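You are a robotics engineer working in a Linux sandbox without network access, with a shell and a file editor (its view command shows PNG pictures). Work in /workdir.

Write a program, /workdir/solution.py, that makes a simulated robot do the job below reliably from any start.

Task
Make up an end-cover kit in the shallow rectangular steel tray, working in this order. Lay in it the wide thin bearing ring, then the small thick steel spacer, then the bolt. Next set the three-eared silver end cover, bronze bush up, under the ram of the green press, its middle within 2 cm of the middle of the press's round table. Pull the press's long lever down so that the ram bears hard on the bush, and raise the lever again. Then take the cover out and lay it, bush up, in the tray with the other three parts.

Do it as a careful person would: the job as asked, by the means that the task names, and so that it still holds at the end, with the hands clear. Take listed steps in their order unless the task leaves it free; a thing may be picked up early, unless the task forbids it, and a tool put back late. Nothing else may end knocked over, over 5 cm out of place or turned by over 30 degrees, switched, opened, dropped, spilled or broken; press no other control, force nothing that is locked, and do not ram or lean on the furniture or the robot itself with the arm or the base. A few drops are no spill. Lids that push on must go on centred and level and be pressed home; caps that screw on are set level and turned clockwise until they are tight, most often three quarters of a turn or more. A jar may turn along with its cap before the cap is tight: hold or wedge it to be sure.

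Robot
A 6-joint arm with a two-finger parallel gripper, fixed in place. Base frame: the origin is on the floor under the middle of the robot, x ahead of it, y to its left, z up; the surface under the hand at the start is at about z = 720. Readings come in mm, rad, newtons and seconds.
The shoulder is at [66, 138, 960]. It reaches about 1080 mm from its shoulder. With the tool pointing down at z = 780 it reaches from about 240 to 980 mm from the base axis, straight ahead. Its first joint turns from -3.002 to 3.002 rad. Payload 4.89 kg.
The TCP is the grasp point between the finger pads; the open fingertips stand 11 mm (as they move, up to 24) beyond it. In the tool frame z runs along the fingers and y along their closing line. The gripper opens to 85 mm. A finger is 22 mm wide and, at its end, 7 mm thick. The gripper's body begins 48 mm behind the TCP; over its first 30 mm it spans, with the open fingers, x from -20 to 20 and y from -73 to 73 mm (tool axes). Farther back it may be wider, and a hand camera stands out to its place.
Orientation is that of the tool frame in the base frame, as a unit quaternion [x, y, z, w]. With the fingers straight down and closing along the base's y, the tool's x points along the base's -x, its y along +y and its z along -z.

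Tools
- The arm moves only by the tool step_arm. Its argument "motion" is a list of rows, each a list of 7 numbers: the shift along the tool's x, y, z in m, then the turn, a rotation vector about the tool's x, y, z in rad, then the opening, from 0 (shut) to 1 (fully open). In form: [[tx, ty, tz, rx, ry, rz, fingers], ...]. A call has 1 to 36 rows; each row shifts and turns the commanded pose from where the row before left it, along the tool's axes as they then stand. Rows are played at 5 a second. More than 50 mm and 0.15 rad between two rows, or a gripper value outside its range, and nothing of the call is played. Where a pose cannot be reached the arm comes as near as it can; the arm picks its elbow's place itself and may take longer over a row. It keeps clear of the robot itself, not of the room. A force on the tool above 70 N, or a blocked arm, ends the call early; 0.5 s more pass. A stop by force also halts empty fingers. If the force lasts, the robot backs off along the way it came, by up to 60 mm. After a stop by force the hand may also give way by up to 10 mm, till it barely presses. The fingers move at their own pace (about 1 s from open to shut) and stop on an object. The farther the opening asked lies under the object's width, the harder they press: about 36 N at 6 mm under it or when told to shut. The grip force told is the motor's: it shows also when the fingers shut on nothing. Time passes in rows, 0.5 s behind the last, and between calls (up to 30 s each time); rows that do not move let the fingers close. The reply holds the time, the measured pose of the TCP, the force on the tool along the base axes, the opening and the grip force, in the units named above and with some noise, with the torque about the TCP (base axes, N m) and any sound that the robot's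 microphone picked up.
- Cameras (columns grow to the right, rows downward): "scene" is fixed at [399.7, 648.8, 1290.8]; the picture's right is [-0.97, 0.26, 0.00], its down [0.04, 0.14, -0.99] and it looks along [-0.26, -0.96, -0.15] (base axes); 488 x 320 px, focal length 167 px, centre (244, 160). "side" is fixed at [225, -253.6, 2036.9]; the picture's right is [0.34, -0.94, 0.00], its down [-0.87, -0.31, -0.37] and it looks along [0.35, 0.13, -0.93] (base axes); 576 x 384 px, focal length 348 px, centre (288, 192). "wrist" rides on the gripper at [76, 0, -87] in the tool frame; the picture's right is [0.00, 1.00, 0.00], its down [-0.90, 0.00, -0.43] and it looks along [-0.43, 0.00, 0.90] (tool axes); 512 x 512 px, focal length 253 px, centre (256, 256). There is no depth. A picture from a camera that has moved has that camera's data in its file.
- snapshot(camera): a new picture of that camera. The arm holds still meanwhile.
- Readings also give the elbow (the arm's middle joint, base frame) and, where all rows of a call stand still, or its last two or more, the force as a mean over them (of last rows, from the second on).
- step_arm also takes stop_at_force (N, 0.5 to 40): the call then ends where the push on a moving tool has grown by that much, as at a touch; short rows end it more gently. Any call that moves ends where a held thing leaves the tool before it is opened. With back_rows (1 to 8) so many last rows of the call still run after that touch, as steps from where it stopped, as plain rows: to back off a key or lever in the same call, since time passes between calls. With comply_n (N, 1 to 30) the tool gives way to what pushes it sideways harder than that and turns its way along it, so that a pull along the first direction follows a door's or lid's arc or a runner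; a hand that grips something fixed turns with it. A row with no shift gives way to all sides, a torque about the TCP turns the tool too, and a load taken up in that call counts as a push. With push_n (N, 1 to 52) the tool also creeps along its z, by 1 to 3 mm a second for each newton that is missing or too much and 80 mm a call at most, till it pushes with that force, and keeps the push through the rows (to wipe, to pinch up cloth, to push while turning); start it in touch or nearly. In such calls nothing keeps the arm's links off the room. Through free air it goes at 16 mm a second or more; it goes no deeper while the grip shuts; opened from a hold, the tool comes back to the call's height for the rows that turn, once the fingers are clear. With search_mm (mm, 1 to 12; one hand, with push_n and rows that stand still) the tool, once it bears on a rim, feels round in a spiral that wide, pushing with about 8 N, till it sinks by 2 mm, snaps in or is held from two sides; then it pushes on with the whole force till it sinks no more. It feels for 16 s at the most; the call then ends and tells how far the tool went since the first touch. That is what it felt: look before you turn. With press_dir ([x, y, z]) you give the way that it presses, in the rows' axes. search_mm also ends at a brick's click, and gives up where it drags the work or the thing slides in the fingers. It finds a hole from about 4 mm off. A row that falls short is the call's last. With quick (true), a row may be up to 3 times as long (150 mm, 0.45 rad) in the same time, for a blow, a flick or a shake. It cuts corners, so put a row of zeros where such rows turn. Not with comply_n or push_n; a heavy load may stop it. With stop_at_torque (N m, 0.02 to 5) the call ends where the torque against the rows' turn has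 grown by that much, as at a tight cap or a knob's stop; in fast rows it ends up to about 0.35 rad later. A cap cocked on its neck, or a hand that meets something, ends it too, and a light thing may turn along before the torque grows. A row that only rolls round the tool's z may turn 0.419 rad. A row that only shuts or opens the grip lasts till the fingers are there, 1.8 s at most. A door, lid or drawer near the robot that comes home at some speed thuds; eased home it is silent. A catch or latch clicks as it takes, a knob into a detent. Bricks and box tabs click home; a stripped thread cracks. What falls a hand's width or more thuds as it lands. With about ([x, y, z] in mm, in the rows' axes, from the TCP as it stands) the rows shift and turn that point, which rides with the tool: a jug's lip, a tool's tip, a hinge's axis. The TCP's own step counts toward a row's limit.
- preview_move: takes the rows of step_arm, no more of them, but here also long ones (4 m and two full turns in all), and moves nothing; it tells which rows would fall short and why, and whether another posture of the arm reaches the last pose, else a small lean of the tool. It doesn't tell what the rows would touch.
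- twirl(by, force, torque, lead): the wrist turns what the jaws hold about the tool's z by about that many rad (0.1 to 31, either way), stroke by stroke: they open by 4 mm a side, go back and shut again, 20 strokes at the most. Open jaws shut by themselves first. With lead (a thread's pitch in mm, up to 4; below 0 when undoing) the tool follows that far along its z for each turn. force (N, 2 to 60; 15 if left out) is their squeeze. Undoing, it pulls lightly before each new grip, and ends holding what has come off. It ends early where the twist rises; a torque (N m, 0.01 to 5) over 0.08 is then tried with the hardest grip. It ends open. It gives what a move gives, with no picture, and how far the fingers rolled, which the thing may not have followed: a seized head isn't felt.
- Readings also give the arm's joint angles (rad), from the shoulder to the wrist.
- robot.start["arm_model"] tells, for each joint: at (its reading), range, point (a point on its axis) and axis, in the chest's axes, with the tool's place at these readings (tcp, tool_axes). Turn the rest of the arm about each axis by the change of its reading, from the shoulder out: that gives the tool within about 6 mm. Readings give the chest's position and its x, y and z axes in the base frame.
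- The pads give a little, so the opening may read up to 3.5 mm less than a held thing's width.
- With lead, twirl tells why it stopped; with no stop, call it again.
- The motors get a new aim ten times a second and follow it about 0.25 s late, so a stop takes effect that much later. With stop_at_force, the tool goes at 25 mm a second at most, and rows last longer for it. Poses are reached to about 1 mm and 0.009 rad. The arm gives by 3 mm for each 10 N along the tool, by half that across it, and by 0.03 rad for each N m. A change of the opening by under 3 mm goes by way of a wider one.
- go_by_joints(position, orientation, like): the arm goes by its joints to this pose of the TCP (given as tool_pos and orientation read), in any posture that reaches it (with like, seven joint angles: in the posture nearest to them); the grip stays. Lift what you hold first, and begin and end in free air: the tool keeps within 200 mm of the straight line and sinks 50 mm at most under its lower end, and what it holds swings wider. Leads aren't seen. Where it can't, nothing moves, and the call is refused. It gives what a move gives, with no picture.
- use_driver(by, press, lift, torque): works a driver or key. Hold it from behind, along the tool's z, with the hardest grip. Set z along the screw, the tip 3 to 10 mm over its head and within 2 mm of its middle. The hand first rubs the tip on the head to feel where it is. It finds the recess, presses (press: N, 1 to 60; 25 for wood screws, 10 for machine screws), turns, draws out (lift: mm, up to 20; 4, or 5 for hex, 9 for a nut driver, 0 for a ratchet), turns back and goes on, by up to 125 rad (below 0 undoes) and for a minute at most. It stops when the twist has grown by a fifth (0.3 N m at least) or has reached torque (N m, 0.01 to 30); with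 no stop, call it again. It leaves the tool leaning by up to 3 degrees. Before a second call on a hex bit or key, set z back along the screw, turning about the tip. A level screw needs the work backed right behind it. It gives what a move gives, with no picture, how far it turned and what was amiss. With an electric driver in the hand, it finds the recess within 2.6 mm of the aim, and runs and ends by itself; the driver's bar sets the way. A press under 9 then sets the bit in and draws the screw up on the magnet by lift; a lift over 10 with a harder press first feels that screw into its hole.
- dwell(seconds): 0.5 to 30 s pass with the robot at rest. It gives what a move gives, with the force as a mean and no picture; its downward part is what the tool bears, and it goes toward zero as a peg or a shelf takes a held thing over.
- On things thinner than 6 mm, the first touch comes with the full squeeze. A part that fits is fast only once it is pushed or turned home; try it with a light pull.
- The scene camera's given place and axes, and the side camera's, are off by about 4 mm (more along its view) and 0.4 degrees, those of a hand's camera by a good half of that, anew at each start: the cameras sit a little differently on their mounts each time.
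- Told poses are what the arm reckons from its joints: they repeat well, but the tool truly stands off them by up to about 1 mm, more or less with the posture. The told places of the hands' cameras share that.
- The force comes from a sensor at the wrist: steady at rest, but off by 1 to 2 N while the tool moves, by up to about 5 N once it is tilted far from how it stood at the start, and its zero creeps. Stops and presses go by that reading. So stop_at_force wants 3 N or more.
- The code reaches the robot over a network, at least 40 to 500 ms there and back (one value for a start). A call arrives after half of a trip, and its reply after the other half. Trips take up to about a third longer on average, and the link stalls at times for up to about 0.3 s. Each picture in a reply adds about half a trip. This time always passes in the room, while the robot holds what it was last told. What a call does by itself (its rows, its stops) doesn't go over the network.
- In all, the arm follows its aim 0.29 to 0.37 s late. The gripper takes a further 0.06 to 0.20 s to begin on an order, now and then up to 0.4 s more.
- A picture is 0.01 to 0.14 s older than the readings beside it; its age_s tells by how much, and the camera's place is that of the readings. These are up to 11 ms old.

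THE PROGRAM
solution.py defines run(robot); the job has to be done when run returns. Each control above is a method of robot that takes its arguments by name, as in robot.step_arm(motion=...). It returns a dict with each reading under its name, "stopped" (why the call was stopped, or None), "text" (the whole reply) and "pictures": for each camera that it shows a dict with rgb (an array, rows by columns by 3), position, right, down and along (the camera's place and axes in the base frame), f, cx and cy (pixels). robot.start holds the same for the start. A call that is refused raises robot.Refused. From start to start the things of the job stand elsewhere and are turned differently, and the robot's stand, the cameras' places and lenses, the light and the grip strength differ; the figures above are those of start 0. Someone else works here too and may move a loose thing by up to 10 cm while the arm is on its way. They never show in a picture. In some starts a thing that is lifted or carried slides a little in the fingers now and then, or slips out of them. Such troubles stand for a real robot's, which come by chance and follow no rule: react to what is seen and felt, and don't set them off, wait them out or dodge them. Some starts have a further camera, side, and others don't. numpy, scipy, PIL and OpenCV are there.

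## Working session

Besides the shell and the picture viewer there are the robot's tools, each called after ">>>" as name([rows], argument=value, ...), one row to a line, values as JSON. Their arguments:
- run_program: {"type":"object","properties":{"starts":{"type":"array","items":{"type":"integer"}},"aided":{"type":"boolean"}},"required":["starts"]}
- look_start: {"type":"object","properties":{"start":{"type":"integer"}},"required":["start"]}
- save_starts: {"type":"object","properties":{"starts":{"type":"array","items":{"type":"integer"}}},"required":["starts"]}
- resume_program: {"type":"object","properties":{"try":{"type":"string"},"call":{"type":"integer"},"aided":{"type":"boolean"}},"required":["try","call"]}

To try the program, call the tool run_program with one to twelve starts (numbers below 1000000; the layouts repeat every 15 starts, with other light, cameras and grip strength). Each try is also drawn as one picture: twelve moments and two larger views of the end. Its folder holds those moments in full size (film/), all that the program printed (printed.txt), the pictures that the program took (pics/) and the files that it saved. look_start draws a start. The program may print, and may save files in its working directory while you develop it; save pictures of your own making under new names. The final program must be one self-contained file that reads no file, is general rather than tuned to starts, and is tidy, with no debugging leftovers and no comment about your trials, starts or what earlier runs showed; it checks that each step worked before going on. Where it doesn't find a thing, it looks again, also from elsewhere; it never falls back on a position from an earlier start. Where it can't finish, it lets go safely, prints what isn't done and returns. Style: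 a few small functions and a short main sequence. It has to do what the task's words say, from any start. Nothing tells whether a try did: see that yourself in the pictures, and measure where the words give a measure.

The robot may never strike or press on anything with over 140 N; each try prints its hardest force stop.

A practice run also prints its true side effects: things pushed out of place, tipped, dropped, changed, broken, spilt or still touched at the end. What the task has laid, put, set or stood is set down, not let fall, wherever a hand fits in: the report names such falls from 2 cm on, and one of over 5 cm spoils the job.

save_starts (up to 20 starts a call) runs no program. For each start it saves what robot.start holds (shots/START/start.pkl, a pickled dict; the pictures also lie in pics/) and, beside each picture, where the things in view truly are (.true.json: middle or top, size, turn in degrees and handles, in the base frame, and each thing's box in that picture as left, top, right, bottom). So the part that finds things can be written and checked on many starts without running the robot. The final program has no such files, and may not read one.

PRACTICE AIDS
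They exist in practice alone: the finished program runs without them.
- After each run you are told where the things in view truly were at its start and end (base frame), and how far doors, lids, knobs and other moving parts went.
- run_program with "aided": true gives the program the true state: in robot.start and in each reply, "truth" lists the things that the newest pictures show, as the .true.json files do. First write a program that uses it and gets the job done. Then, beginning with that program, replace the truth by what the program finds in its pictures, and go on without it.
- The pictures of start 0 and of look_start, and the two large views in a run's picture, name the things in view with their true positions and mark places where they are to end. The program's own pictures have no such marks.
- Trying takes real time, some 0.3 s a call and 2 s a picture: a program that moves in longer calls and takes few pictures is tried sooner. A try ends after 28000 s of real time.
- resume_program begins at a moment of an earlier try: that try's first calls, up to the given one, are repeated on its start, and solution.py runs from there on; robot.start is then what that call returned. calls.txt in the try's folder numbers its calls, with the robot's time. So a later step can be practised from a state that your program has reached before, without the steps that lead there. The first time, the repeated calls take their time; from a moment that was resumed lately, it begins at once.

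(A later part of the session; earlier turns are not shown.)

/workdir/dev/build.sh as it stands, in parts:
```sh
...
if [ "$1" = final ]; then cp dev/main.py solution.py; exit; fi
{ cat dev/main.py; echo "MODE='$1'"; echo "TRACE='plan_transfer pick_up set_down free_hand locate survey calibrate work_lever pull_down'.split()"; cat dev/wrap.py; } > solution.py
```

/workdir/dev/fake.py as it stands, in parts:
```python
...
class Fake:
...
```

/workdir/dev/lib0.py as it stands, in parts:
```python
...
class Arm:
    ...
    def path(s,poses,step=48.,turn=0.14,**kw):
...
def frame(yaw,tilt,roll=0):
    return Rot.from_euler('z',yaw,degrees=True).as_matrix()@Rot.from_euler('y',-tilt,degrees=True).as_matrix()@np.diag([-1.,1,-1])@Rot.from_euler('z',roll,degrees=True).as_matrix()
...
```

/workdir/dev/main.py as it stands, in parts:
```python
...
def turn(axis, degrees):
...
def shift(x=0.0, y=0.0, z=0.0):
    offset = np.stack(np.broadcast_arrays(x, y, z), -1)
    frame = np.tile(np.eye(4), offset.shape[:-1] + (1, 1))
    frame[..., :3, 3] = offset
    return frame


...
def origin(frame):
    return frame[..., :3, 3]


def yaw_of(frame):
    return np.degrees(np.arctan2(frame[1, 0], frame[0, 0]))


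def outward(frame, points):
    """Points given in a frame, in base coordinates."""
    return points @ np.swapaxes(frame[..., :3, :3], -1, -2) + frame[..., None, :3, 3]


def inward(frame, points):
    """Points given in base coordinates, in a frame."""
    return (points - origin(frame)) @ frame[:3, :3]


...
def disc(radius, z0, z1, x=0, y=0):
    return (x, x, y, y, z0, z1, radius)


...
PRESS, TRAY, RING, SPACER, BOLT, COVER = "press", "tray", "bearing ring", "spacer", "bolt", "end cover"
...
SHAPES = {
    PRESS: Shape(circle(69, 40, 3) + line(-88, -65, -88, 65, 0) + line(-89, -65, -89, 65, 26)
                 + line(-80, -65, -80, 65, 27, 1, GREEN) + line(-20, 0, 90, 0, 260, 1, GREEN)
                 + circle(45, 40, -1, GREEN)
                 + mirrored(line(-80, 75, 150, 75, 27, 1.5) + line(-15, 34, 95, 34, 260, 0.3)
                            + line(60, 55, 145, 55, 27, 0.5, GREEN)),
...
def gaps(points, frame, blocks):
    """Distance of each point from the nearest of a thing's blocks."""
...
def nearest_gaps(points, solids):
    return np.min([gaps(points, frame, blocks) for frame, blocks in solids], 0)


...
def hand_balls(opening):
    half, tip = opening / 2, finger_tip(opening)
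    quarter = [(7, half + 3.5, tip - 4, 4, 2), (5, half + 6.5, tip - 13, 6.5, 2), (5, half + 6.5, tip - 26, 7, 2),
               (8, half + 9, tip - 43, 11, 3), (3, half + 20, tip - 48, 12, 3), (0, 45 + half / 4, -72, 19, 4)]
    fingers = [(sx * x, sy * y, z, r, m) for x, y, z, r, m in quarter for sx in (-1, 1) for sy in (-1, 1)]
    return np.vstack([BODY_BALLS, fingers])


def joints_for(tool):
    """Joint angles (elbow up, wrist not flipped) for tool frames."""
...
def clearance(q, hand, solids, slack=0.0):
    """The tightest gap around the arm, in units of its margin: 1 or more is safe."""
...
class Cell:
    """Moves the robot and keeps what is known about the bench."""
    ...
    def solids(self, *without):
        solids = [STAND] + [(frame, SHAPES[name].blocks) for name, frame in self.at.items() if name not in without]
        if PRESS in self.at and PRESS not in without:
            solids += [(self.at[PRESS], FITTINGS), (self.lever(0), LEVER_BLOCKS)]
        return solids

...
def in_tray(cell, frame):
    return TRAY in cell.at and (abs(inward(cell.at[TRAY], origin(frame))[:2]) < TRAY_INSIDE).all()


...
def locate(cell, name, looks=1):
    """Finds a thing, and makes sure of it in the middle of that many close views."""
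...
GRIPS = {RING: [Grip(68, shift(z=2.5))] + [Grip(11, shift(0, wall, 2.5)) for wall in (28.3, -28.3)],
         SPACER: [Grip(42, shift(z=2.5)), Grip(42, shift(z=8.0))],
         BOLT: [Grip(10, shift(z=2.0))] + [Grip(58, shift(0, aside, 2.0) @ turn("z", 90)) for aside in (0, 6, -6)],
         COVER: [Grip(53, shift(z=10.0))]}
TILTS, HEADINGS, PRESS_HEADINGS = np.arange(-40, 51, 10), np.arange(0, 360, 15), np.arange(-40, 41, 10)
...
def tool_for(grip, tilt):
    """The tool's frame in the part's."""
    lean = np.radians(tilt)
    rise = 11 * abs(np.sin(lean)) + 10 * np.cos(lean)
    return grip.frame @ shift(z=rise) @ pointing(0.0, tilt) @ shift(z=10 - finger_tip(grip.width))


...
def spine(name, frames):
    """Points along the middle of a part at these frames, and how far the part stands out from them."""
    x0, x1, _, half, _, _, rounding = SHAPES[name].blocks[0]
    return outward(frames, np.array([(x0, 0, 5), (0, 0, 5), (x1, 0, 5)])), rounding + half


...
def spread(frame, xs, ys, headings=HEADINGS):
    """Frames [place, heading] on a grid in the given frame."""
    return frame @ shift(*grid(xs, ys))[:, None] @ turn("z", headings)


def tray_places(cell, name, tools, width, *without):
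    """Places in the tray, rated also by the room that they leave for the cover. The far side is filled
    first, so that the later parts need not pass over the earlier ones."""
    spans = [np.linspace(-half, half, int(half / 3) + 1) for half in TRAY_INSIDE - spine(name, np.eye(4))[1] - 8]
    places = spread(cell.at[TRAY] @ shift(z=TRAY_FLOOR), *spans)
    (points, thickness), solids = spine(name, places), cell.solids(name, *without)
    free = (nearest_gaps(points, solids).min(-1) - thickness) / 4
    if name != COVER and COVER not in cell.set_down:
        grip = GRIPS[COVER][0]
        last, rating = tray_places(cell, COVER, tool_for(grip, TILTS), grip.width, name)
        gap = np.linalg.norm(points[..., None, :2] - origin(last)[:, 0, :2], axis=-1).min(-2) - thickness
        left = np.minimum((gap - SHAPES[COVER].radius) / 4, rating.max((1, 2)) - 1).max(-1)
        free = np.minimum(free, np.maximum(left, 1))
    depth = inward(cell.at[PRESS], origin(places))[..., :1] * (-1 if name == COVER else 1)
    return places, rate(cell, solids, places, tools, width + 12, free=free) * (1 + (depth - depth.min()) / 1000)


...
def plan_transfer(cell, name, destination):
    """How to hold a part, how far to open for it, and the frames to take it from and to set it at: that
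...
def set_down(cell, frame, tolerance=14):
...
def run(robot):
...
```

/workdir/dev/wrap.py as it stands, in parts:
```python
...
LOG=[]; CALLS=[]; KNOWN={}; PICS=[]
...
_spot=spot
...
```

>>> run_program(starts=[250002,333343,612014,740007,851113,999989], aided=false)

```text
start 250002: the program ran to its end; ended at 463 s after 194 calls; force stops 0; side effects: none; picture: runs/023_start250002/film.png
truly, at the start (base frame, mm): bearing outer ring middle [429.0, -73.0, 728.0], turned -133.0 degrees; steel drip tray middle [886.0, -123.0, 732.0], turned -109.0 degrees; steel spacer middle [409.0, -329.0, 729.0], turned 124.0 degrees; bolt middle [527.0, -263.0, 729.0], turned 86.0 degrees; bearing end cover middle [460.0, 152.0, 730.0], turned 1.0 degrees; arbor press table top [730.0, -300.0, 760.0], turned -90.0 degrees; press lever middle [833.0, -359.0, 1086.0], turned to -0.0 degrees (shut 0.0, open 118.0); steel drip tray top [886.0, -123.0, 723.0], turned -109.0 degrees
truly, at the end (base frame, mm): bearing outer ring middle [943.0, -116.0, 732.0], turned 13.0 degrees; steel drip tray middle [886.0, -123.0, 732.0], turned -109.0 degrees; steel spacer middle [921.0, -182.0, 733.0], turned 111.0 degrees; bolt middle [885.0, -72.0, 730.0], turned 150.0 degrees; bearing end cover middle [844.0, -130.0, 734.0], turned -119.0 degrees; arbor press table top [730.0, -300.0, 760.0], turned -90.0 degrees; press lever middle [833.0, -359.0, 1086.0], turned to -0.0 degrees (shut 0.0, open 118.0); steel drip tray top [886.0, -123.0, 723.0], turned -109.0 degrees; bronze bush middle [844.0, -130.0, 734.0], slid to 10.7 (shut 0.0, open 11.0); press ram middle [730.0, -300.0, 926.0], slid to 0.0 (shut 0.0, open 45.0); gauge lifting lever middle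 [645.0, 26.0, 858.0], turned to -0.0 degrees (shut 0.0, open 60.0); gauge plunger middle [640.0, 70.0, 801.0], slid to -0.0 (shut 0.0, open 37.0); red degreaser wick tin middle [900.0, 141.0, 744.0], turned -90.0 degrees
truly, parts that move: press lever turns from 0 (shut) to 118 (open) degrees: -0 at the start, -0 to 109.5 on the way, -0 at the end; press ram slides from 0 (shut) to 45 (open) mm: 0 at the start, 0 to 38.2 on the way, 0 at the end; heater switch turns from 0 (shut) to 90 (open) degrees: 0 at the start, 0 to 0 on the way, 0 at the end; safety gear drawer slides from 0 (shut) to 360 (open) mm: 0 at the start, 0 to 0 on the way, 0 at the end; gauge lifting lever turns from 0 (shut) to 60 (open) degrees: -0 at the start, -0 to -0 on the way, -0 at the end; gauge power key slides from 0 (shut) to 2 (open) mm: -0 at the start, -0 to -0 on the way, -0 at the end; gauge plunger slides from 0 (shut) to 37 (open) mm: -0 at the start, -0 to -0 on the way, -0 at the end; bronze bush slides from 0 (shut) to 11 (open) mm: 0 at the start, 0 to 10.7 on the way, 10.7 at the end
Trying again: the bolt slipped out of the fingers.
The kit is made up.

start 333343: the program ran to its end; ended at 420 s after 180 calls; force stops 0; side effects: none; picture: runs/023_start333343/film.png
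truly, at the start (base frame, mm): bearing outer ring middle [460.0, -470.0, 728.0], turned 129.0 degrees; steel drip tray middle [909.0, -151.0, 732.0], turned -94.0 degrees; steel spacer middle [466.0, -100.0, 729.0], turned -159.0 degrees; bolt middle [310.0, -156.0, 729.0], turned 54.0 degrees; bearing end cover middle [492.0, 8.0, 730.0], turned -98.0 degrees; arbor press table top [780.0, -350.0, 760.0], turned -90.0 degrees; press lever middle [883.0, -409.0, 1086.0], turned to -0.0 degrees (shut 0.0, open 118.0); steel drip tray top [909.0, -151.0, 723.0], turned -94.0 degrees
truly, at the end (base frame, mm): bearing outer ring middle [956.0, -130.0, 732.0], turned 139.0 degrees; steel drip tray middle [909.0, -151.0, 732.0], turned -94.0 degrees; steel spacer middle [958.0, -199.0, 733.0], turned -43.0 degrees; bolt middle [856.0, -100.0, 733.0], turned -155.0 degrees; bearing end cover middle [874.0, -169.0, 734.0], turned -60.0 degrees; arbor press table top [780.0, -350.0, 760.0], turned -90.0 degrees; press lever middle [883.0, -409.0, 1086.0], turned to -0.0 degrees (shut 0.0, open 118.0); steel drip tray top [909.0, -151.0, 723.0], turned -94.0 degrees; bronze bush middle [874.0, -169.0, 734.0], slid to 10.7 (shut 0.0, open 11.0); red degreaser wick tin middle [854.0, 20.0, 744.0], turned -90.0 degrees; gauge lifting lever middle [695.0, -24.0, 858.0], turned to -0.0 degrees (shut 0.0, open 60.0); gauge plunger middle [690.0, 20.0, 801.0], slid to -0.0 (shut 0.0, open 37.0); press ram middle [780.0, -350.0, 926.0], slid to 0.0 (shut 0.0, open 45.0)
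truly, parts that move: press lever turns from 0 (shut) to 118 (open) degrees: -0 at the start, -0 to 109.5 on the way, -0 at the end; press ram slides from 0 (shut) to 45 (open) mm: 0 at the start, 0 to 38.2 on the way, 0 at the end; heater switch turns from 0 (shut) to 90 (open) degrees: 0 at the start, 0 to 0 on the way, 0 at the end; safety gear drawer slides from 0 (shut) to 360 (open) mm: 0 at the start, 0 to 0 on the way, 0 at the end; gauge lifting lever turns from 0 (shut) to 60 (open) degrees: -0 at the start, -0 to -0 on the way, -0 at the end; bronze bush slides from 0 (shut) to 11 (open) mm: 0 at the start, 0 to 10.7 on the way, 10.7 at the end; gauge plunger slides from 0 (shut) to 37 (open) mm: -0 at the start, -0 to -0 on the way, -0 at the end; black clamp lever turns from 0 (shut) to 90 (open) degrees: 0 at the start, 0 to 0 on the way, 0 at the end
The kit is made up.

start 612014: the program ran to its end; ended at 473 s after 178 calls; force stops 0; side effects: none; picture: runs/023_start612014/film.png
truly, at the start (base frame, mm): bearing outer ring middle [564.0, -360.0, 728.0], turned -147.0 degrees; steel drip tray middle [840.0, -148.0, 732.0], turned 86.0 degrees; steel spacer middle [365.0, -434.0, 729.0], turned -41.0 degrees; bolt middle [497.0, -153.0, 729.0], turned -2.0 degrees; bearing end cover middle [390.0, -230.0, 730.0], turned -175.0 degrees; arbor press table top [730.0, -350.0, 760.0], turned -90.0 degrees; press lever middle [833.0, -409.0, 1086.0], turned to -0.0 degrees (shut 0.0, open 118.0); steel drip tray top [840.0, -148.0, 723.0], turned 86.0 degrees
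truly, at the end (base frame, mm): bearing outer ring middle [893.0, -134.0, 732.0], turned -122.0 degrees; steel drip tray middle [840.0, -148.0, 732.0], turned 86.0 degrees; steel spacer middle [863.0, -193.0, 733.0], turned 91.0 degrees; bolt middle [779.0, -195.0, 733.0], turned -19.0 degrees; bearing end cover middle [799.0, -126.0, 734.0], turned 121.0 degrees; arbor press table top [730.0, -350.0, 760.0], turned -90.0 degrees; press lever middle [833.0, -409.0, 1086.0], turned to -0.0 degrees (shut 0.0, open 118.0); steel drip tray top [840.0, -148.0, 723.0], turned 86.0 degrees; bronze bush middle [799.0, -126.0, 734.0], slid to 10.7 (shut 0.0, open 11.0); gauge lifting lever middle [645.0, -24.0, 858.0], turned to -0.0 degrees (shut 0.0, open 60.0); red degreaser wick tin middle [791.0, 20.0, 744.0], turned -90.0 degrees; gauge plunger middle [640.0, 20.0, 801.0], slid to -0.0 (shut 0.0, open 37.0); press ram middle [730.0, -350.0, 926.0], slid to 0.0 (shut 0.0, open 45.0)
truly, parts that move: press lever turns from 0 (shut) to 118 (open) degrees: -0 at the start, -0 to 109.5 on the way, -0 at the end; press ram slides from 0 (shut) to 45 (open) mm: 0 at the start, 0 to 38.2 on the way, 0 at the end; heater switch turns from 0 (shut) to 90 (open) degrees: 0 at the start, 0 to 0 on the way, 0 at the end; bronze bush slides from 0 (shut) to 11 (open) mm: 0 at the start, 0 to 10.7 on the way, 10.7 at the end; gauge lifting lever turns from 0 (shut) to 60 (open) degrees: -0 at the start, -0 to -0 on the way, -0 at the end; gauge plunger slides from 0 (shut) to 37 (open) mm: -0 at the start, -0 to -0 on the way, -0 at the end; gauge power key slides from 0 (shut) to 2 (open) mm: -0 at the start, -0 to -0 on the way, -0 at the end; black clamp lever turns from 0 (shut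) to 90 (open) degrees: 0 at the start, 0 to 0 on the way, 0 at the end
The kit is made up.

start 740007: the program ran to its end; ended at 457 s after 178 calls; force stops 0; side effects: none; picture: runs/023_start740007/film.png
truly, at the start (base frame, mm): bearing outer ring middle [429.0, -73.0, 728.0], turned -133.0 degrees; steel drip tray middle [886.0, -123.0, 732.0], turned -109.0 degrees; steel spacer middle [409.0, -329.0, 729.0], turned 124.0 degrees; bolt middle [527.0, -263.0, 729.0], turned 86.0 degrees; bearing end cover middle [460.0, 152.0, 730.0], turned 1.0 degrees; arbor press table top [730.0, -300.0, 760.0], turned -90.0 degrees; press lever middle [833.0, -359.0, 1086.0], turned to -0.0 degrees (shut 0.0, open 118.0); steel drip tray top [886.0, -123.0, 723.0], turned -109.0 degrees
truly, at the end (base frame, mm): bearing outer ring middle [943.0, -117.0, 732.0], turned 8.0 degrees; steel drip tray middle [886.0, -123.0, 732.0], turned -109.0 degrees; steel spacer middle [922.0, -180.0, 733.0], turned 105.0 degrees; bolt middle [883.0, -68.0, 733.0], turned 144.0 degrees; bearing end cover middle [844.0, -130.0, 734.0], turned -118.0 degrees; arbor press table top [730.0, -300.0, 760.0], turned -90.0 degrees; press lever middle [833.0, -359.0, 1086.0], turned to -0.0 degrees (shut 0.0, open 118.0); steel drip tray top [886.0, -123.0, 723.0], turned -109.0 degrees; bronze bush middle [844.0, -130.0, 734.0], slid to 10.7 (shut 0.0, open 11.0); press ram middle [730.0, -300.0, 926.0], slid to 0.0 (shut 0.0, open 45.0); gauge lifting lever middle [645.0, 26.0, 858.0], turned to -0.0 degrees (shut 0.0, open 60.0); gauge plunger middle [640.0, 70.0, 801.0], slid to -0.0 (shut 0.0, open 37.0); red degreaser wick tin middle [900.0,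 141.0, 744.0], turned -90.0 degrees
truly, parts that move: press lever turns from 0 (shut) to 118 (open) degrees: -0 at the start, -0 to 109.5 on the way, -0 at the end; press ram slides from 0 (shut) to 45 (open) mm: 0 at the start, 0 to 38.2 on the way, 0 at the end; heater switch turns from 0 (shut) to 90 (open) degrees: 0 at the start, 0 to 0 on the way, 0 at the end; gauge lifting lever turns from 0 (shut) to 60 (open) degrees: -0 at the start, -0 to -0 on the way, -0 at the end; gauge plunger slides from 0 (shut) to 37 (open) mm: -0 at the start, -0 to -0 on the way, -0 at the end; bronze bush slides from 0 (shut) to 11 (open) mm: 0 at the start, 0 to 10.7 on the way, 10.7 at the end; black clamp lever turns from 0 (shut) to 90 (open) degrees: 0 at the start, 0 to 0 on the way, 0 at the end; bolts drawer slides from 0 (shut) to 360 (open) mm: 0 at the start, 0 to 0 on the way, 0 at the end
The kit is made up.

start 851113: the program ran to its end; ended at 472 s after 181 calls; force stops 0; side effects: none; picture: runs/023_start851113/film.png
truly, at the start (base frame, mm): bearing outer ring middle [460.0, -470.0, 728.0], turned 129.0 degrees; steel drip tray middle [909.0, -151.0, 732.0], turned -94.0 degrees; steel spacer middle [466.0, -100.0, 729.0], turned -159.0 degrees; bolt middle [310.0, -156.0, 729.0], turned 54.0 degrees; bearing end cover middle [492.0, 8.0, 730.0], turned -98.0 degrees; arbor press table top [780.0, -350.0, 760.0], turned -90.0 degrees; press lever middle [883.0, -409.0, 1086.0], turned to -0.0 degrees (shut 0.0, open 118.0); steel drip tray top [909.0, -151.0, 723.0], turned -94.0 degrees
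truly, at the end (base frame, mm): bearing outer ring middle [957.0, -132.0, 732.0], turned 139.0 degrees; steel drip tray middle [909.0, -151.0, 732.0], turned -94.0 degrees; steel spacer middle [959.0, -201.0, 733.0], turned -41.0 degrees; bolt middle [854.0, -101.0, 733.0], turned -156.0 degrees; bearing end cover middle [780.0, -352.0, 770.0], turned -64.0 degrees; arbor press table top [780.0, -350.0, 760.0], turned -90.0 degrees; press lever middle [883.0, -409.0, 1086.0], turned to -0.0 degrees (shut 0.0, open 118.0); steel drip tray top [909.0, -151.0, 723.0], turned -94.0 degrees; press ram middle [780.0, -350.0, 926.0], slid to 0.0 (shut 0.0, open 45.0); bronze bush middle [780.0, -352.0, 770.0], slid to 10.7 (shut 0.0, open 11.0); heater switch middle [615.0, -678.0, 808.0], turned to 0.0 degrees (shut 0.0, open 90.0); gauge lifting lever middle [695.0, -24.0, 858.0], turned to -0.0 degrees (shut 0.0, open 60.0); safety gear drawer middle [436.0, -420.0, 597.0], slid to 0.0 (shut 0.0, open 360.0); red degreaser wick tin middle [854.0, 20.0, 744.0], turned -90.0 degrees
truly, parts that move: press lever turns from 0 (shut) to 118 (open) degrees: -0 at the start, -0 to 109.5 on the way, -0 at the end; press ram slides from 0 (shut) to 45 (open) mm: 0 at the start, 0 to 38.2 on the way, 0 at the end; heater switch turns from 0 (shut) to 90 (open) degrees: 0 at the start, 0 to 0 on the way, 0 at the end; safety gear drawer slides from 0 (shut) to 360 (open) mm: 0 at the start, 0 to 0 on the way, 0 at the end; gauge lifting lever turns from 0 (shut) to 60 (open) degrees: -0 at the start, -0 to -0 on the way, -0 at the end; bronze bush slides from 0 (shut) to 11 (open) mm: 0 at the start, 0 to 10.7 on the way, 10.7 at the end; bolts drawer slides from 0 (shut) to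 360 (open) mm: 0 at the start, 0 to 0 on the way, 0 at the end; gauge power key slides from 0 (shut) to 2 (open) mm: -0 at the start, -0 to -0 on the way, -0 at the end
Trying again: there is no room for the end cover.
Trying again: there is no room for the end cover.
Trying again: there is no room for the end cover.
Trying again: there is no room for the end cover.
Trying again: there is no room for the end cover.
Trying again: there is no room for the end cover.
Stopped, as the end cover could not be brought to its place. Not done: lay the cover in the tray; see that all four parts are in the tray.

start 999989: the program ran to its end; ended at 436 s after 178 calls; force stops 0; side effects: none; picture: runs/023_start999989/film.png
truly, at the start (base frame, mm): bearing outer ring middle [564.0, -360.0, 728.0], turned -147.0 degrees; steel drip tray middle [840.0, -148.0, 732.0], turned 86.0 degrees; steel spacer middle [365.0, -434.0, 729.0], turned -41.0 degrees; bolt middle [497.0, -153.0, 729.0], turned -2.0 degrees; bearing end cover middle [390.0, -230.0, 730.0], turned -175.0 degrees; arbor press table top [730.0, -350.0, 760.0], turned -90.0 degrees; press lever middle [833.0, -409.0, 1086.0], turned to -0.0 degrees (shut 0.0, open 118.0); steel drip tray top [840.0, -148.0, 723.0], turned 86.0 degrees
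truly, at the end (base frame, mm): bearing outer ring middle [893.0, -133.0, 732.0], turned -121.0 degrees; steel drip tray middle [840.0, -148.0, 732.0], turned 86.0 degrees; steel spacer middle [864.0, -191.0, 733.0], turned 90.0 degrees; bolt middle [779.0, -194.0, 733.0], turned -20.0 degrees; bearing end cover middle [799.0, -126.0, 734.0], turned 123.0 degrees; arbor press table top [730.0, -350.0, 760.0], turned -90.0 degrees; press lever middle [833.0, -409.0, 1086.0], turned to -0.0 degrees (shut 0.0, open 118.0); steel drip tray top [840.0, -148.0, 723.0], turned 86.0 degrees; bronze bush middle [799.0, -126.0, 734.0], slid to 10.7 (shut 0.0, open 11.0); gauge lifting lever middle [645.0, -24.0, 858.0], turned to -0.0 degrees (shut 0.0, open 60.0); red degreaser wick tin middle [791.0, 20.0, 744.0], turned -90.0 degrees; gauge plunger middle [640.0, 20.0, 801.0], slid to -0.0 (shut 0.0, open 37.0); press ram middle [730.0, -350.0, 926.0], slid to 0.0 (shut 0.0, open 45.0)
truly, parts that move: press lever turns from 0 (shut) to 118 (open) degrees: -0 at the start, -0 to 109.5 on the way, -0 at the end; press ram slides from 0 (shut) to 45 (open) mm: 0 at the start, 0 to 38.2 on the way, 0 at the end; heater switch turns from 0 (shut) to 90 (open) degrees: 0 at the start, 0 to 0 on the way, 0 at the end; bronze bush slides from 0 (shut) to 11 (open) mm: 0 at the start, 0 to 10.7 on the way, 10.7 at the end; safety gear drawer slides from 0 (shut) to 360 (open) mm: 0 at the start, 0 to 0 on the way, 0 at the end; gauge lifting lever turns from 0 (shut) to 60 (open) degrees: -0 at the start, -0 to -0 on the way, -0 at the end; gauge plunger slides from 0 (shut) to 37 (open) mm: -0 at the start, -0 to -0 on the way, -0 at the end; gauge power key slides from 0 (shut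) to 2 (open) mm: -0 at the start, -0 to -0 on the way, -0 at the end
The kit is made up.
```

View /workdir/runs/023_start851113/film.png

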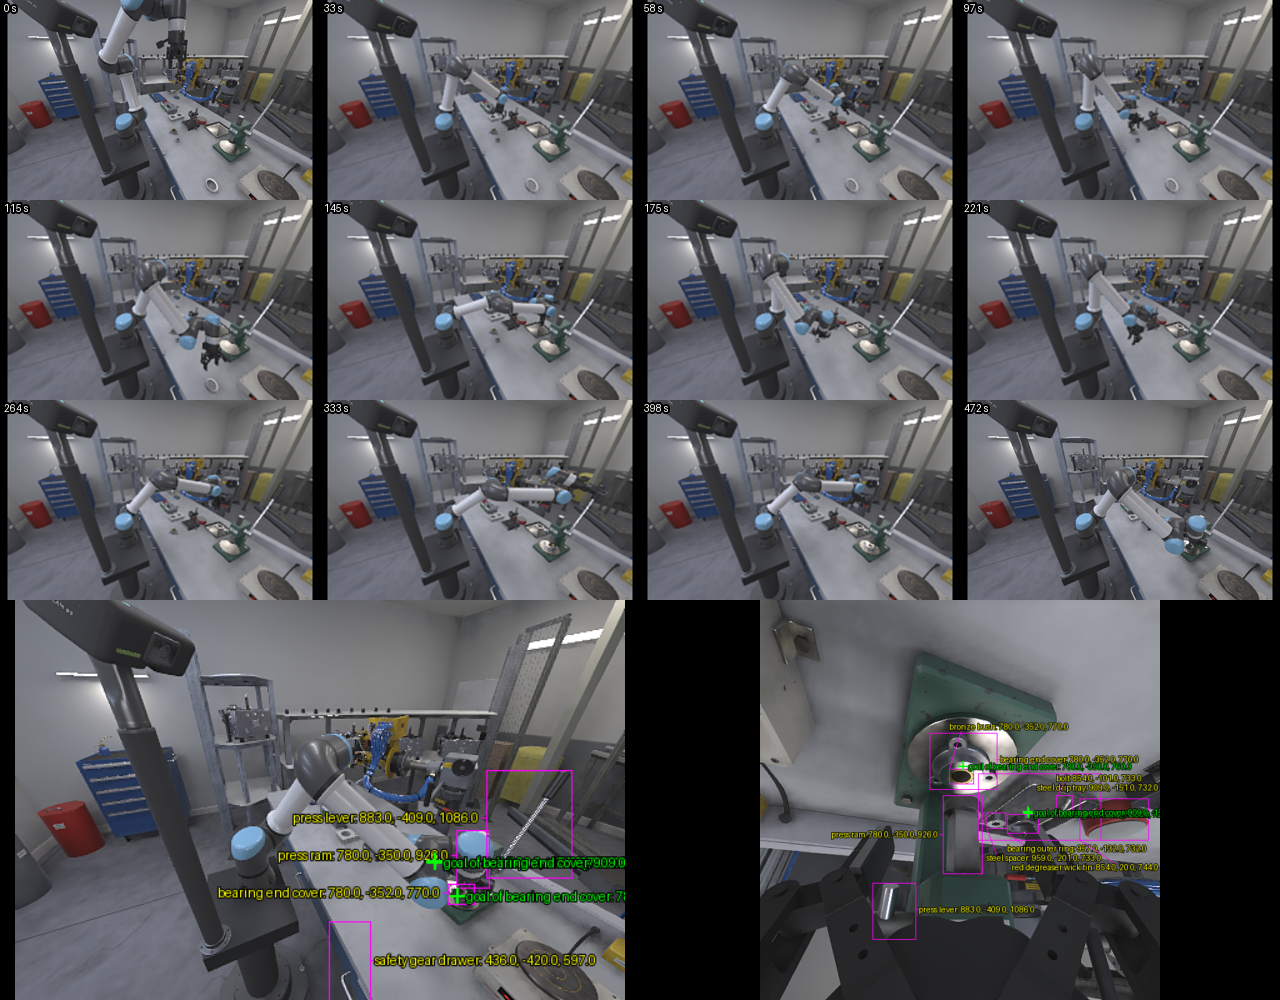

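```bash
cd /workdir; export OMP_NUM_THREADS=1; cat dev/fake.py; cat > /tmp/c.py <<'E'
import sys; sys.path.insert(0,'dev')
from main import *
import fake
np.set_printoptions(suppress=True,precision=2,linewidth=200)
cell=Cell(fake.Fake(13))
base={PRESS:shift(780,-350,720),TRAY:shift(909,-151,720)@turn('z',86),RING:shift(957,-132,723),SPACER:shift(959,-201,723),BOLT:shift(854,-101,723)@turn('z',24),COVER:shift(780,-352,760)}
rng=np.random.default_rng(0); g=GRIPS[COVER][0]
for k in range(12):
    cell.at={n:f@shift(*(rng.normal(size=2)*1.5*(k>0)),0)@turn('z',rng.normal()*(k>0)*(4 if n==BOLT else 0.5)) for n,f in base.items()}
    pl,r=tray_places(cell,COVER,tool_for(g,TILTS),g.width)
    pts,th=spine(COVER,pl); free=(nearest_gaps(pts,cell.solids(COVER)).min(-1)-th)/4
    print(k,'free max',free.max().round(2),'n free',(free[:,0]>=1).sum(),'best by tilt',r.max((0,1)))
E
timeout 200 python /tmp/c.py
```

```text
import pickle, json, numpy as np, glob, copy
from scipy.spatial.transform import Rotation as Rot
W={'bearing outer ring':66,'steel spacer':40,'bolt':8,'bearing end cover':50}
class Fake:
    fake=1
    class Refused(Exception): pass
    def __init__(s,n,things=None):
        s.start=pickle.load(open(f'shots/{n}/start.pkl','rb')); th={}
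        for f in glob.glob(f'shots/{n}/pics/*.true.json'):
            for t in json.load(open(f))['things']: th[t['name']+('T' if 'top' in t else '')]=t
        s.th=things or th; s.p=np.array(s.start['tool_pos']); s.R=Rot.from_quat(s.start['orientation']); s.t=0; s.carry=[]; s.held=None; s.w=85; s.n=0
        s.start['truth']=copy.deepcopy(list(s.th.values()))
    def step_arm(s,motion,**k):
        assert len(motion)<=36; s.n+=1
        for r in motion:
            assert np.linalg.norm(r[:3])<=.05 and np.linalg.norm(r[3:6])<=.15
            s.p=s.p+s.R.apply(r[:3])*1000; s.R=s.R*Rot.from_rotvec(r[3:6]); s.t+=.2
            if s.held: s.carry.append((s.held[0],*s.p))
        w=r[6]*85
        if s.held:
            n,off,yaw0,R0=s.held; t=s.th[n]; c=s.p+s.R.apply(off); h=t['size'][2]
            z=760 if c[2]-h/2>750 else 720
            t['centre']=[c[0],c[1],z+h/2]; t['foot_top_z']=[z,z+h]; t['yaw']=yaw0+(s.R*R0.inv()).as_euler('zyx',degrees=True)[0]
            if w>s.hw: s.held=None
            else: w=s.hw
        else:
            for n in W:
                if w<1 and np.linalg.norm(s.th[n]['centre']-s.p)<36:
                    s.held=(n,s.R.inv().apply(s.th[n]['centre']-s.p),s.th[n]['yaw'],s.R); w=s.hw=(W[n] if abs(s.w-W[n])<27 else 56 if n=='bolt' else 9)
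            if s.p[2]>1150 and w<22: w=22
        s.w=w
        P=s.th['arbor press tableT']; F=[0,0,0]
        if not s.held and w>80:
            a=np.radians(P['yaw']+90); ex=np.array([np.cos(a),np.sin(a),0]); d=s.p-P['top']
            b=np.arctan2(d@ex-34,d[2]+40-218); ang=24.8-np.degrees(b)-5.5
            if s.p[2]>900 and abs(np.hypot(d@ex-34,d[2]-178)-305)<12: F=(ex*np.cos(b)-np.array([0,0,1])*np.sin(b))*(0 if ang<80 else 30+max(0,ang-108)*13)
        s.start['force']=F
        return dict(s.start,tool_pos=s.p.round(1).tolist(),orientation=s.R.as_quat(),gripper_width=w,t=round(s.t,1),text='',truth=copy.deepcopy(list(s.th.values())))
    def snapshot(s,camera):
        M=s.R.as_matrix(); p=dict(s.start['pictures']['wrist'],position=s.p+M@[76,0,-87],right=M@[0,1,0],down=M@[-.9025,0,-.4305],along=M@[-.4305,0,.9025])
        return dict(pictures={'wrist':p},truth=copy.deepcopy(list(s.th.values())))
0 free max 1.48 n free 2 best by tilt [2.45 2.67 2.91 3.01 0.   3.11 2.99 2.81 2.67 2.54]
1 free max 1.33 n free 2 best by tilt [2.27 2.45 2.68 2.83 0.   2.93 2.81 2.65 2.5  2.37]
2 free max 1.75 n free 2 best by tilt [2.74 2.96 3.19 3.3  0.   3.4  3.28 3.09 2.96 2.83]
3 free max 1.71 n free 1 best by tilt [2.7  2.92 3.11 3.25 0.   3.36 3.24 3.05 2.92 2.79]
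4 free max 2.0 n free 3 best by tilt [3.01 3.23 3.42 3.54 0.   3.67 3.55 3.36 3.23 3.1 ]
5 free max 1.64 n free 2 best by tilt [2.6  2.78 3.01 3.12 0.   3.26 3.14 3.02 2.82 2.69]
6 free max 1.77 n free 2 best by tilt [2.77 2.99 3.18 3.29 0.   3.42 3.31 3.12 2.99 2.86]
7 free max 2.0 n free 2 best by tilt [3.01 3.23 3.42 3.54 0.   3.67 3.55 3.36 3.23 3.1 ]
8 free max 1.96 n free 2 best by tilt [2.97 3.19 3.38 3.49 0.   3.62 3.51 3.32 3.19 3.06]
9 free max 2.0 n free 2 best by tilt [2.96 3.18 3.41 3.52 0.   3.65 3.54 3.35 3.22 3.1 ]
10 free max 1.73 n free 2 best by tilt [2.72 2.94 3.13 3.28 0.   3.38 3.26 3.08 2.94 2.81]
11 free max 2.0 n free 3 best by tilt [3.01 3.19 3.42 3.54 0.   3.67 3.55 3.36 3.23 3.1 ]
```

```bash
cd /workdir; export OMP_NUM_THREADS=1 OPENBLAS_NUM_THREADS=1; cat > dev/fuzz.py <<'E'
"""usage: fuzz.py SRC mode(noise|mix) first last"""
import sys,time,types,copy,io,contextlib,signal; sys.path.insert(0,'dev')
import numpy as np, fake
S=types.ModuleType('S'); exec(open(sys.argv[1]).read()+"\nMODE='truth'\nTRACE='plan_transfer'.split()\n"+open('dev/wrap.py').read(),S.__dict__)
class V:
    def __init__(s,p,err,*a):
        s.frame=np.eye(4); s.frame[:3]=np.column_stack([p[k] for k in ("right","down","along","position")])
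S.View=V; S.calibrate=lambda cell: S.locate(cell,S.COVER)
rng=None; _spot=S.spot
def spot(cell,name,*a,**k):
    f,fit=_spot(cell,name,*a,**k)
    sd={S.PRESS:1.0,S.TRAY:1.7,S.BOLT:2.0}.get(name,1.0); ya={S.PRESS:.4,S.TRAY:.7,S.BOLT:3}.get(name,0)
    return f@S.shift(*rng.normal(size=2)*sd,0)@S.turn('z',rng.normal()*ya),fit
S.spot=spot
ROOM=[]; _pt=S.plan_transfer
def pt(cell,name,dest):
    if name==S.COVER and dest is S.tray_places:
        sp=[np.linspace(-h,h,int(h/3)+1) for h in S.TRAY_INSIDE-59]; pl=S.spread(cell.at[S.TRAY]@S.shift(z=3),*sp)
        g=S.nearest_gaps(S.origin(pl)[:,0]+(0,0,5),cell.solids(S.COVER,S.TRAY))-51; ROOM.append(g.max())
    return _pt(cell,name,dest)
S.plan_transfer=pt
F=[fake.Fake(n) for n in range(15)]
def pf(f): t=f.th['arbor press tableT']; return S.shift(*t['top'][:2],720)@S.turn('z',t['yaw']+90)
def rel(f,k): t=f.th[k]; return np.linalg.inv(pf(f))@S.shift(*t['centre'][:2],720)@S.turn('z',t['yaw'])
PARTS={'bearing outer ring':34,'steel spacer':21,'bolt':30,'bearing end cover':51}
def put(f,k,fr):
    for kk in (k,k+'T'):
        if kk in f.th:
            t=f.th[kk]; key='top' if kk.endswith('T') else 'centre'; t[key]=[*S.origin(fr)[:2],t[key][2]]; t['yaw']=S.yaw_of(fr)
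def mix(f):
    P=pf(f); solids=[(P,S.FITTINGS),(P,S.SHAPES[S.PRESS].blocks)]
    for _ in range(500):
        fr=P@S.shift(*rng.normal(size=2)*15,0)@rel(F[rng.integers(15)],'steel drip tray')@S.turn('z',rng.normal()*12)
        rim=S.outward(fr,np.array([(x,y,5) for x in np.linspace(-85,85,9) for y in np.linspace(-105,105,9)]))
        if S.nearest_gaps(rim,solids).min()>2 and np.hypot(*S.origin(fr)[:2])<1000: break
    put(f,'steel drip tray',fr); solids.append((fr,S.SHAPES[S.TRAY].blocks+[(-85,85,-105,105,0,25,0)]))
    for k,r in PARTS.items():
        for _ in range(500):
            fr=P@S.shift(*rng.normal(size=2)*35,0)@rel(F[rng.integers(15)],k)@S.turn('z',rng.uniform(0,360)); o=S.origin(fr)
            if S.nearest_gaps(o+(0,0,5),solids)>r+25 and np.hypot(*o[:2])>310 and S.inward(P,o)[0]>-470: break
        put(f,k,fr); solids.append((fr,[S.disc(r,0,20)]))
    f.start['truth']=copy.deepcopy(list(f.th.values()))
def alarm(*a): raise TimeoutError
signal.signal(signal.SIGALRM,alarm)
for seed in range(int(sys.argv[3]),int(sys.argv[4])):
    rng=np.random.default_rng(seed); f=fake.Fake(seed%15)
    if sys.argv[2]=='mix': mix(f)
    S.LOG.clear(); S.KNOWN.clear(); S.PICS.clear(); S.CALLS.clear(); ROOM.clear(); o=io.StringIO(); t=time.time(); signal.alarm(100)
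    try:
        with contextlib.redirect_stdout(o): S.run(f)
    except TimeoutError: o.write('TIMEOUT')
    signal.alarm(0)
    plans=[l for l in S.LOG if l.startswith('PLAN')]; T=rel(f,'steel drip tray')
    print(seed,'L',seed%15,'tray',S.origin(T)[:2].round(),round(S.yaw_of(T)),'room',np.round(ROOM[:1],1),'plans',len(plans),'%.0fs'%(time.time()-t),' '.join(dict.fromkeys(o.getvalue().split('\n')))[:170].replace('The kit is made up.','OK'),flush=True)
E
cp dev/main.py /tmp/old.py
python - <<'E'
s=open('/workdir/dev/rest.py').read()
s=s.replace('''    free = (nearest_gaps(points, solids).min(-1) - thickness) / 4
    if name != COVER and''','''    free = (nearest_gaps(points, solids).min(-1) - thickness) / 4
    free += max(0, 1.5 - free.max())
    if name != COVER and''')
s=s.replace("left = np.minimum((gap - SHAPES[COVER].radius) / 4, rating.max((1, 2)) - 1).max(-1)","left = np.minimum((gap - SHAPES[COVER].radius) / 7, rating.max((1, 2)) - 1).max(-1)")
s=s.replace('''    """Places in the tray, rated also by the room that they leave for the cover. The far side is filled
    first, so that the later parts need not pass over the earlier ones."""''','''    """Places in the tray, rated also by the room that they leave for the cover; in a crowded tray the
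    roomiest will do. The far side is filled first, so that later parts need not pass over earlier ones."""''')
open('/workdir/dev/rest.py','w').write(s)
E
cat dev/head.py dev/rest.py > /tmp/new.py
timeout 560 python dev/fuzz.py /tmp/old.py noise 0 30 > /tmp/fo & timeout 560 python dev/fuzz.py /tmp/new.py noise 0 30 > /tmp/fn; wait; paste /tmp/fo <(cut -d' ' -f1 --complement /tmp/fn | sed 's/.*room/room/')
```

```text
0 L 0 tray [184. 191.] 87 room [4.9] plans 5 22s OK 	room [14.7] plans 5 22s OK 
1 L 1 tray [175. 163.] 88 room [9.6] plans 5 20s OK 	room [5.9] plans 5 22s OK 
2 L 2 tray [131. 200.] -98 room [7.2] plans 5 22s OK 	room [6.] plans 5 23s OK 
3 L 3 tray [122. 180.] -90 room [8.8] plans 5 18s OK 	room [14.9] plans 5 18s OK 
4 L 4 tray [109. 180.] -90 room [4.8] plans 5 24s OK 	room [7.3] plans 5 23s OK 
5 L 5 tray [122. 167.] 81 room [8.1] plans 5 20s OK 	room [7.1] plans 5 21s OK 
6 L 6 tray [109. 180.] -90 room [8.7] plans 5 21s OK 	room [3.3] plans 5 22s OK 
7 L 7 tray [174. 164.] -105 room [8.7] plans 5 22s OK 	room [8.] plans 5 22s OK 
8 L 8 tray [182. 204.] 48 room [-33.8] plans 4 24s Trying again: there is no room for the end cover. Stopped, as the end cover could not be brought to its place. Not done: lay the cover in the tray; see that all four part	room [11.4] plans 5 17s OK 
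9 L 9 tray [169. 172.] -99 room [5.] plans 5 19s OK 	room [7.2] plans 5 20s OK 
10 L 10 tray [150. 214.] -58 room [11.1] plans 5 26s OK 	room [11.7] plans 5 27s OK 
11 L 11 tray [-66. 174.] 90 room [6.5] plans 5 34s OK 	room [8.1] plans 5 38s OK 
12 L 12 tray [156. 177.] -109 room [9.2] plans 5 27s OK 	room [9.8] plans 5 27s OK 
13 L 13 tray [129. 199.] -94 room [5.9] plans 5 28s OK 	room [8.5] plans 5 30s OK 
14 L 14 tray [110. 202.] 86 room [13.6] plans 5 30s OK 	room [16.5] plans 5 33s OK 
15 L 0 tray [184. 191.] 87 room [2.2] plans 4 40s Trying again: there is no room for the end cover. Stopped, as the end cover could not be brought to its place. Not done: lay the cover in the tray; see that all four part	room [5.6] plans 5 28s OK 
16 L 1 tray [175. 163.] 88 room [0.8] plans 4 31s Trying again: there is no room for the end cover. Stopped, as the end cover could not be brought to its place. Not done: lay the cover in the tray; see that all four part	room [5.1] plans 5 30s OK 
17 L 2 tray [131. 200.] -98 room [8.6] plans 5 26s OK 	room [11.7] plans 5 28s OK 
18 L 3 tray [122. 180.] -90 room [8.4] plans 5 20s OK 	room [-0.1] plans 5 20s OK 
19 L 4 tray [109. 180.] -90 room [5.7] plans 5 25s OK 	room [6.4] plans 5 26s OK 
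20 L 5 tray [122. 167.] 81 room [4.6] plans 5 26s OK 	room [13.7] plans 5 27s OK 
21 L 6 tray [109. 180.] -90 room [11.9] plans 5 29s OK 	room [9.1] plans 5 28s OK 
```

```bash
cd /workdir; export OMP_NUM_THREADS=1 OPENBLAS_NUM_THREADS=1; cat > dev/pack.py <<'E'
"""usage: pack.py SRC noise first last [mix]"""
import sys,time,types; sys.path.insert(0,'dev')
import numpy as np, fake
S=types.ModuleType('S'); exec(open(sys.argv[1]).read(),S.__dict__); sd=float(sys.argv[2])
F=[fake.Fake(n) for n in range(15)]
N={S.TRAY:'steel drip tray',S.RING:'bearing outer ring',S.SPACER:'steel spacer',S.BOLT:'bolt',S.COVER:'bearing end cover'}
def pf(f): t=f.th['arbor press tableT']; return S.shift(*t['top'][:2],720)@S.turn('z',t['yaw']+90)
def fr(f,k): t=f.th[N[k]]; return S.shift(*t['centre'][:2],720)@S.turn('z',t['yaw'])
R=[]
for seed in range(int(sys.argv[3]),int(sys.argv[4])):
    rng=np.random.default_rng(seed); f=F[seed%15]; cell=S.Cell(f); t0=time.time()
    cell.at={k:fr(f,k) for k in N}; P=cell.at[S.PRESS]=pf(f)
    if len(sys.argv)>5:
        for _ in range(500):
            g=F[rng.integers(15)]; T=P@S.shift(*rng.normal(size=2)*15,0)@np.linalg.inv(pf(g))@fr(g,S.TRAY)@S.turn('z',rng.normal()*12)
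            rim=S.outward(T,np.array([(x,y,5) for x in np.linspace(-85,85,9) for y in np.linspace(-105,105,9)]))
            if S.nearest_gaps(rim,cell.solids(S.TRAY)).min()>2 and np.hypot(*S.origin(T)[:2])<1000: cell.at[S.TRAY]=T; break
    out=[]; T=cell.at[S.TRAY]
    try:
        for name in S.PARTS:
            if name==S.COVER:
                cell.at[name]=P@S.shift(z=40)
            for k in range(3):
                hold,op,src,dst=S.plan_transfer(cell,name,S.tray_places)
                if S.in_tray(cell,dst): break
                cell.at[name]=dst; cell.set_down.add(name); out.append('REGRIP')
            pts,th=S.spine(name,dst); own=S.nearest_gaps(pts,cell.solids(name,S.TRAY)).min()-th; wall=S.gaps(pts,T,S.SHAPES[S.TRAY].blocks).min()-th
            hc=S.clearance(S.joints_for(dst@hold.tool),S.hand_balls(hold.width+12),cell.solids(name))
            out.append('%s(%3.0f,%3.0f) t%2.0f p%2.0f w%2.0f h%.1f'%(name[-4:],*S.inward(T,S.origin(dst))[:2],np.degrees(np.arccos(-hold.tool[2,2])),min(own,99),wall,hc))
            cell.at[name]=dst@S.shift(*rng.normal(size=2)*sd,0); cell.set_down.add(name)
        R.append(own)
    except S.Trouble as e: out.append(str(e))
    print(seed,' | '.join(out),'%.0fs'%(time.time()-t0),flush=True)
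print('cover room: min %.1f mean %.1f'%(min(R),np.mean(R)))
E
timeout 500 python dev/pack.py /tmp/old.py 0 0 15 > /tmp/fo & timeout 500 python dev/pack.py /tmp/new.py 0 0 15 > /tmp/fn; wait; cat /tmp/fo /tmp/fn
```

```text
0 ring( 18,-51) t10 p59 w14 h2.5 | acer(-44,-33) t20 p10 w14 h2.6 | bolt(-49, 51) t30 p33 w15 h3.1 | over( 20, 40) t50 p 6 w 8 h3.7 16s
1 ring( 25,-51) t10 p57 w14 h3.0 | acer(-44,-52) t30 p13 w14 h4.4 | bolt( 49, 21) t 0 p10 w15 h2.8 | over(-20, 40) t50 p10 w 8 h4.1 15s
2 ring(-25, 45) t 0 p60 w20 h2.7 | acer( 44, 52) t20 p14 w14 h3.8 | bolt(-49,-57) t 0 p42 w11 h2.5 | over( 20,-40) t50 p10 w 8 h3.8 15s
3 ring(-12, 51) t20 p82 w14 h2.6 | acer(-50, -3) t 0 p11 w 8 h2.3 | bolt(-49,-63) t 0 p11 w 7 h2.7 | over( 20,-40) t50 p 7 w 8 h3.1 11s
4 ring(-18, 51) t10 p80 w14 h3.1 | acer( 44, 33) t20 p10 w14 h3.1 | bolt(-49,-21) t 0 p12 w15 h2.8 | over( 20,-40) t50 p 5 w 8 h2.3 16s
5 ring( 18,-51) t10 p68 w14 h2.6 | acer(-44,-33) t20 p10 w14 h2.7 | bolt(-49, 57) t10 p33 w11 h2.8 | over( 20, 40) t50 p 6 w 8 h3.9 18s
6 ring(-25, 51) t10 p73 w14 h3.0 | acer( 44, 52) t20 p13 w14 h2.7 | bolt(-49,-21) t10 p10 w15 h2.6 | over( 20,-40) t50 p10 w 8 h2.6 19s
7 ring(-25, 51) t10 p50 w14 h3.0 | acer( 44, 52) t20 p13 w14 h3.4 | bolt(-49,-21) t 0 p10 w15 h2.8 | over( 20,-40) t50 p10 w 8 h3.8 16s
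8 ring( 18,-51) t20 p51 w14 h3.7 | acer(-38,-21) t30 p 8 w20 h1.9 | bolt(-49, 51) t 0 p21 w16 h3.1 | over( 20, 40) t50 p 6 w 8 h1.8 12s
9 ring(-18, 51) t20 p59 w14 h2.9 | acer( 44, 33) t30 p10 w14 h3.8 | bolt( 49,-33) t30 p14 w20 h2.6 | over(-20,-40) t50 p 6 w 8 h4.2 12s
10 ring( 18, 51) t 0 p55 w14 h4.1 | acer(-44, 33) t 0 p10 w14 h3.8 | bolt(-49,-27) t 0 p 8 w15 h2.8 | over( 20,-40) t50 p 6 w 8 h3.7 19s
11 ring( 18,-51) t 0 p82 w14 h3.9 | acer(-44,-33) t 0 p10 w14 h4.7 | bolt(-49, 57) t20 p35 w11 h2.9 | over( 20, 40) t50 p 6 w 8 h1.7 29s
12 ring(-31, 45) t10 p76 w14 h2.7 | acer( 38, 58) t30 p15 w20 h3.2 | bolt(-49,-57) t 0 p40 w11 h2.8 | over( 20,-40) t50 p10 w 8 h3.8 18s
13 ring(-25, 45) t 0 p58 w20 h2.9 | acer( 44, 52) t20 p14 w14 h3.6 | bolt(-49,-51) t50 p36 w15 h1.8 | over( 20,-40) t50 p 8 w 8 h3.0 18s
14 ring( 18,-51) t 0 p61 w14 h2.9 | acer(-44,-27) t20 p12 w14 h3.8 | bolt(-49, 57) t10 p33 w11 h2.8 | over( 20, 40) t50 p 6 w 8 h3.7 22s
cover room: min 5.2 mean 7.6
0 ring(-31,-51) t30 p43 w14 h3.3 | acer( 44,-52) t 0 p20 w14 h2.9 | bolt(-49, 57) t30 p46 w11 h3.1 | over( 20, 40) t50 p10 w 8 h3.7 16s
1 ring(-31,-51) t30 p49 w14 h3.7 | acer( 44,-52) t20 p20 w14 h2.9 | bolt( 49,  9) t 0 p11 w 9 h3.0 | over(-13, 40) t50 p 8 w 8 h4.1 15s
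2 ring( 31, 51) t20 p54 w14 h2.7 | acer(-38, 52) t10 p13 w20 h3.1 | bolt(-49, -9) t 0 p11 w 9 h3.0 | over( 13,-40) t50 p 8 w 8 h4.0 18s
3 ring( -6, 57) t20 p77 w 8 h2.1 | acer(-50,  9) t10 p10 w 8 h2.1 | bolt(-49,-63) t 0 p23 w 7 h2.7 | over( 20,-40) t50 p10 w 8 h3.1 12s
4 ring(-25, 51) t10 p73 w14 h3.0 | acer( 44, 52) t20 p13 w14 h3.0 | bolt(-49,-57) t 0 p48 w11 h2.8 | over( 20,-40) t50 p10 w 8 h2.3 18s
5 ring( 25,-51) t10 p74 w14 h3.0 | acer(-44,-40) t20 p14 w14 h2.6 | bolt( 49, 63) t 0 p57 w 7 h3.0 | over(-20, 40) t50 p10 w 8 h3.4 18s
6 ring(-25, 51) t10 p73 w14 h3.0 | acer( 44, 52) t20 p13 w14 h2.7 | bolt( 49, -9) t20 p 8 w15 h2.5 | over(-13,-40) t50 p 7 w 8 h3.6 18s
7 ring( 31, 51) t20 p36 w14 h3.6 | acer(-38, 52) t10 p13 w20 h3.1 | bolt(-49, -9) t 0 p11 w 9 h3.0 | over( 13,-40) t50 p 8 w 8 h3.4 16s
8 ring( 25,-51) t20 p49 w14 h2.9 | acer(-37,-27) t40 p11 w20 h2.0 | bolt(-49, 63) t 0 p44 w 7 h3.0 | over( 20, 40) t50 p 6 w 8 h1.8 11s
9 ring( 31, 51) t30 p44 w14 h2.8 | acer(-38, 52) t20 p13 w20 h3.0 | bolt(-49, -9) t10 p11 w 9 h2.9 | over( 13,-40) t50 p 8 w 8 h3.7 12s
10 ring( 31, 51) t 0 p66 w14 h2.5 | acer(-38, 58) t 0 p14 w20 h2.9 | bolt(-49, -3) t 0 p11 w 9 h2.8 | over( 13,-40) t50 p 8 w 8 h3.7 20s
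11 ring(-31,-51) t 0 p33 w14 h2.5 | acer( 37,-58) t 0 p14 w20 h3.7 | bolt( 49,  3) t20 p11 w 9 h3.4 | over(-13, 40) t50 p 8 w 8 h2.2 33s
12 ring(-25, 51) t10 p69 w14 h2.5 | acer( 44, 52) t30 p13 w14 h4.0 | bolt(-49,-57) t 0 p48 w11 h2.8 | over( 20,-40) t50 p10 w 8 h3.8 17s
13 ring(-31, 51) t 0 p52 w14 h2.5 | acer( 37, 58) t20 p14 w20 h3.2 | bolt(-49,-51) t50 p40 w15 h1.8 | over( 20,-40) t50 p 8 w 8 h3.0 19s
14 ring( 31,-51) t 0 p49 w14 h2.5 | acer(-37,-46) t20 p14 w20 h2.8 | bolt( 49, 63) t 0 p37 w 7 h2.4 | over(-20, 40) t50 p10 w 8 h3.2 22s
cover room: min 6.1 mean 8.5
```

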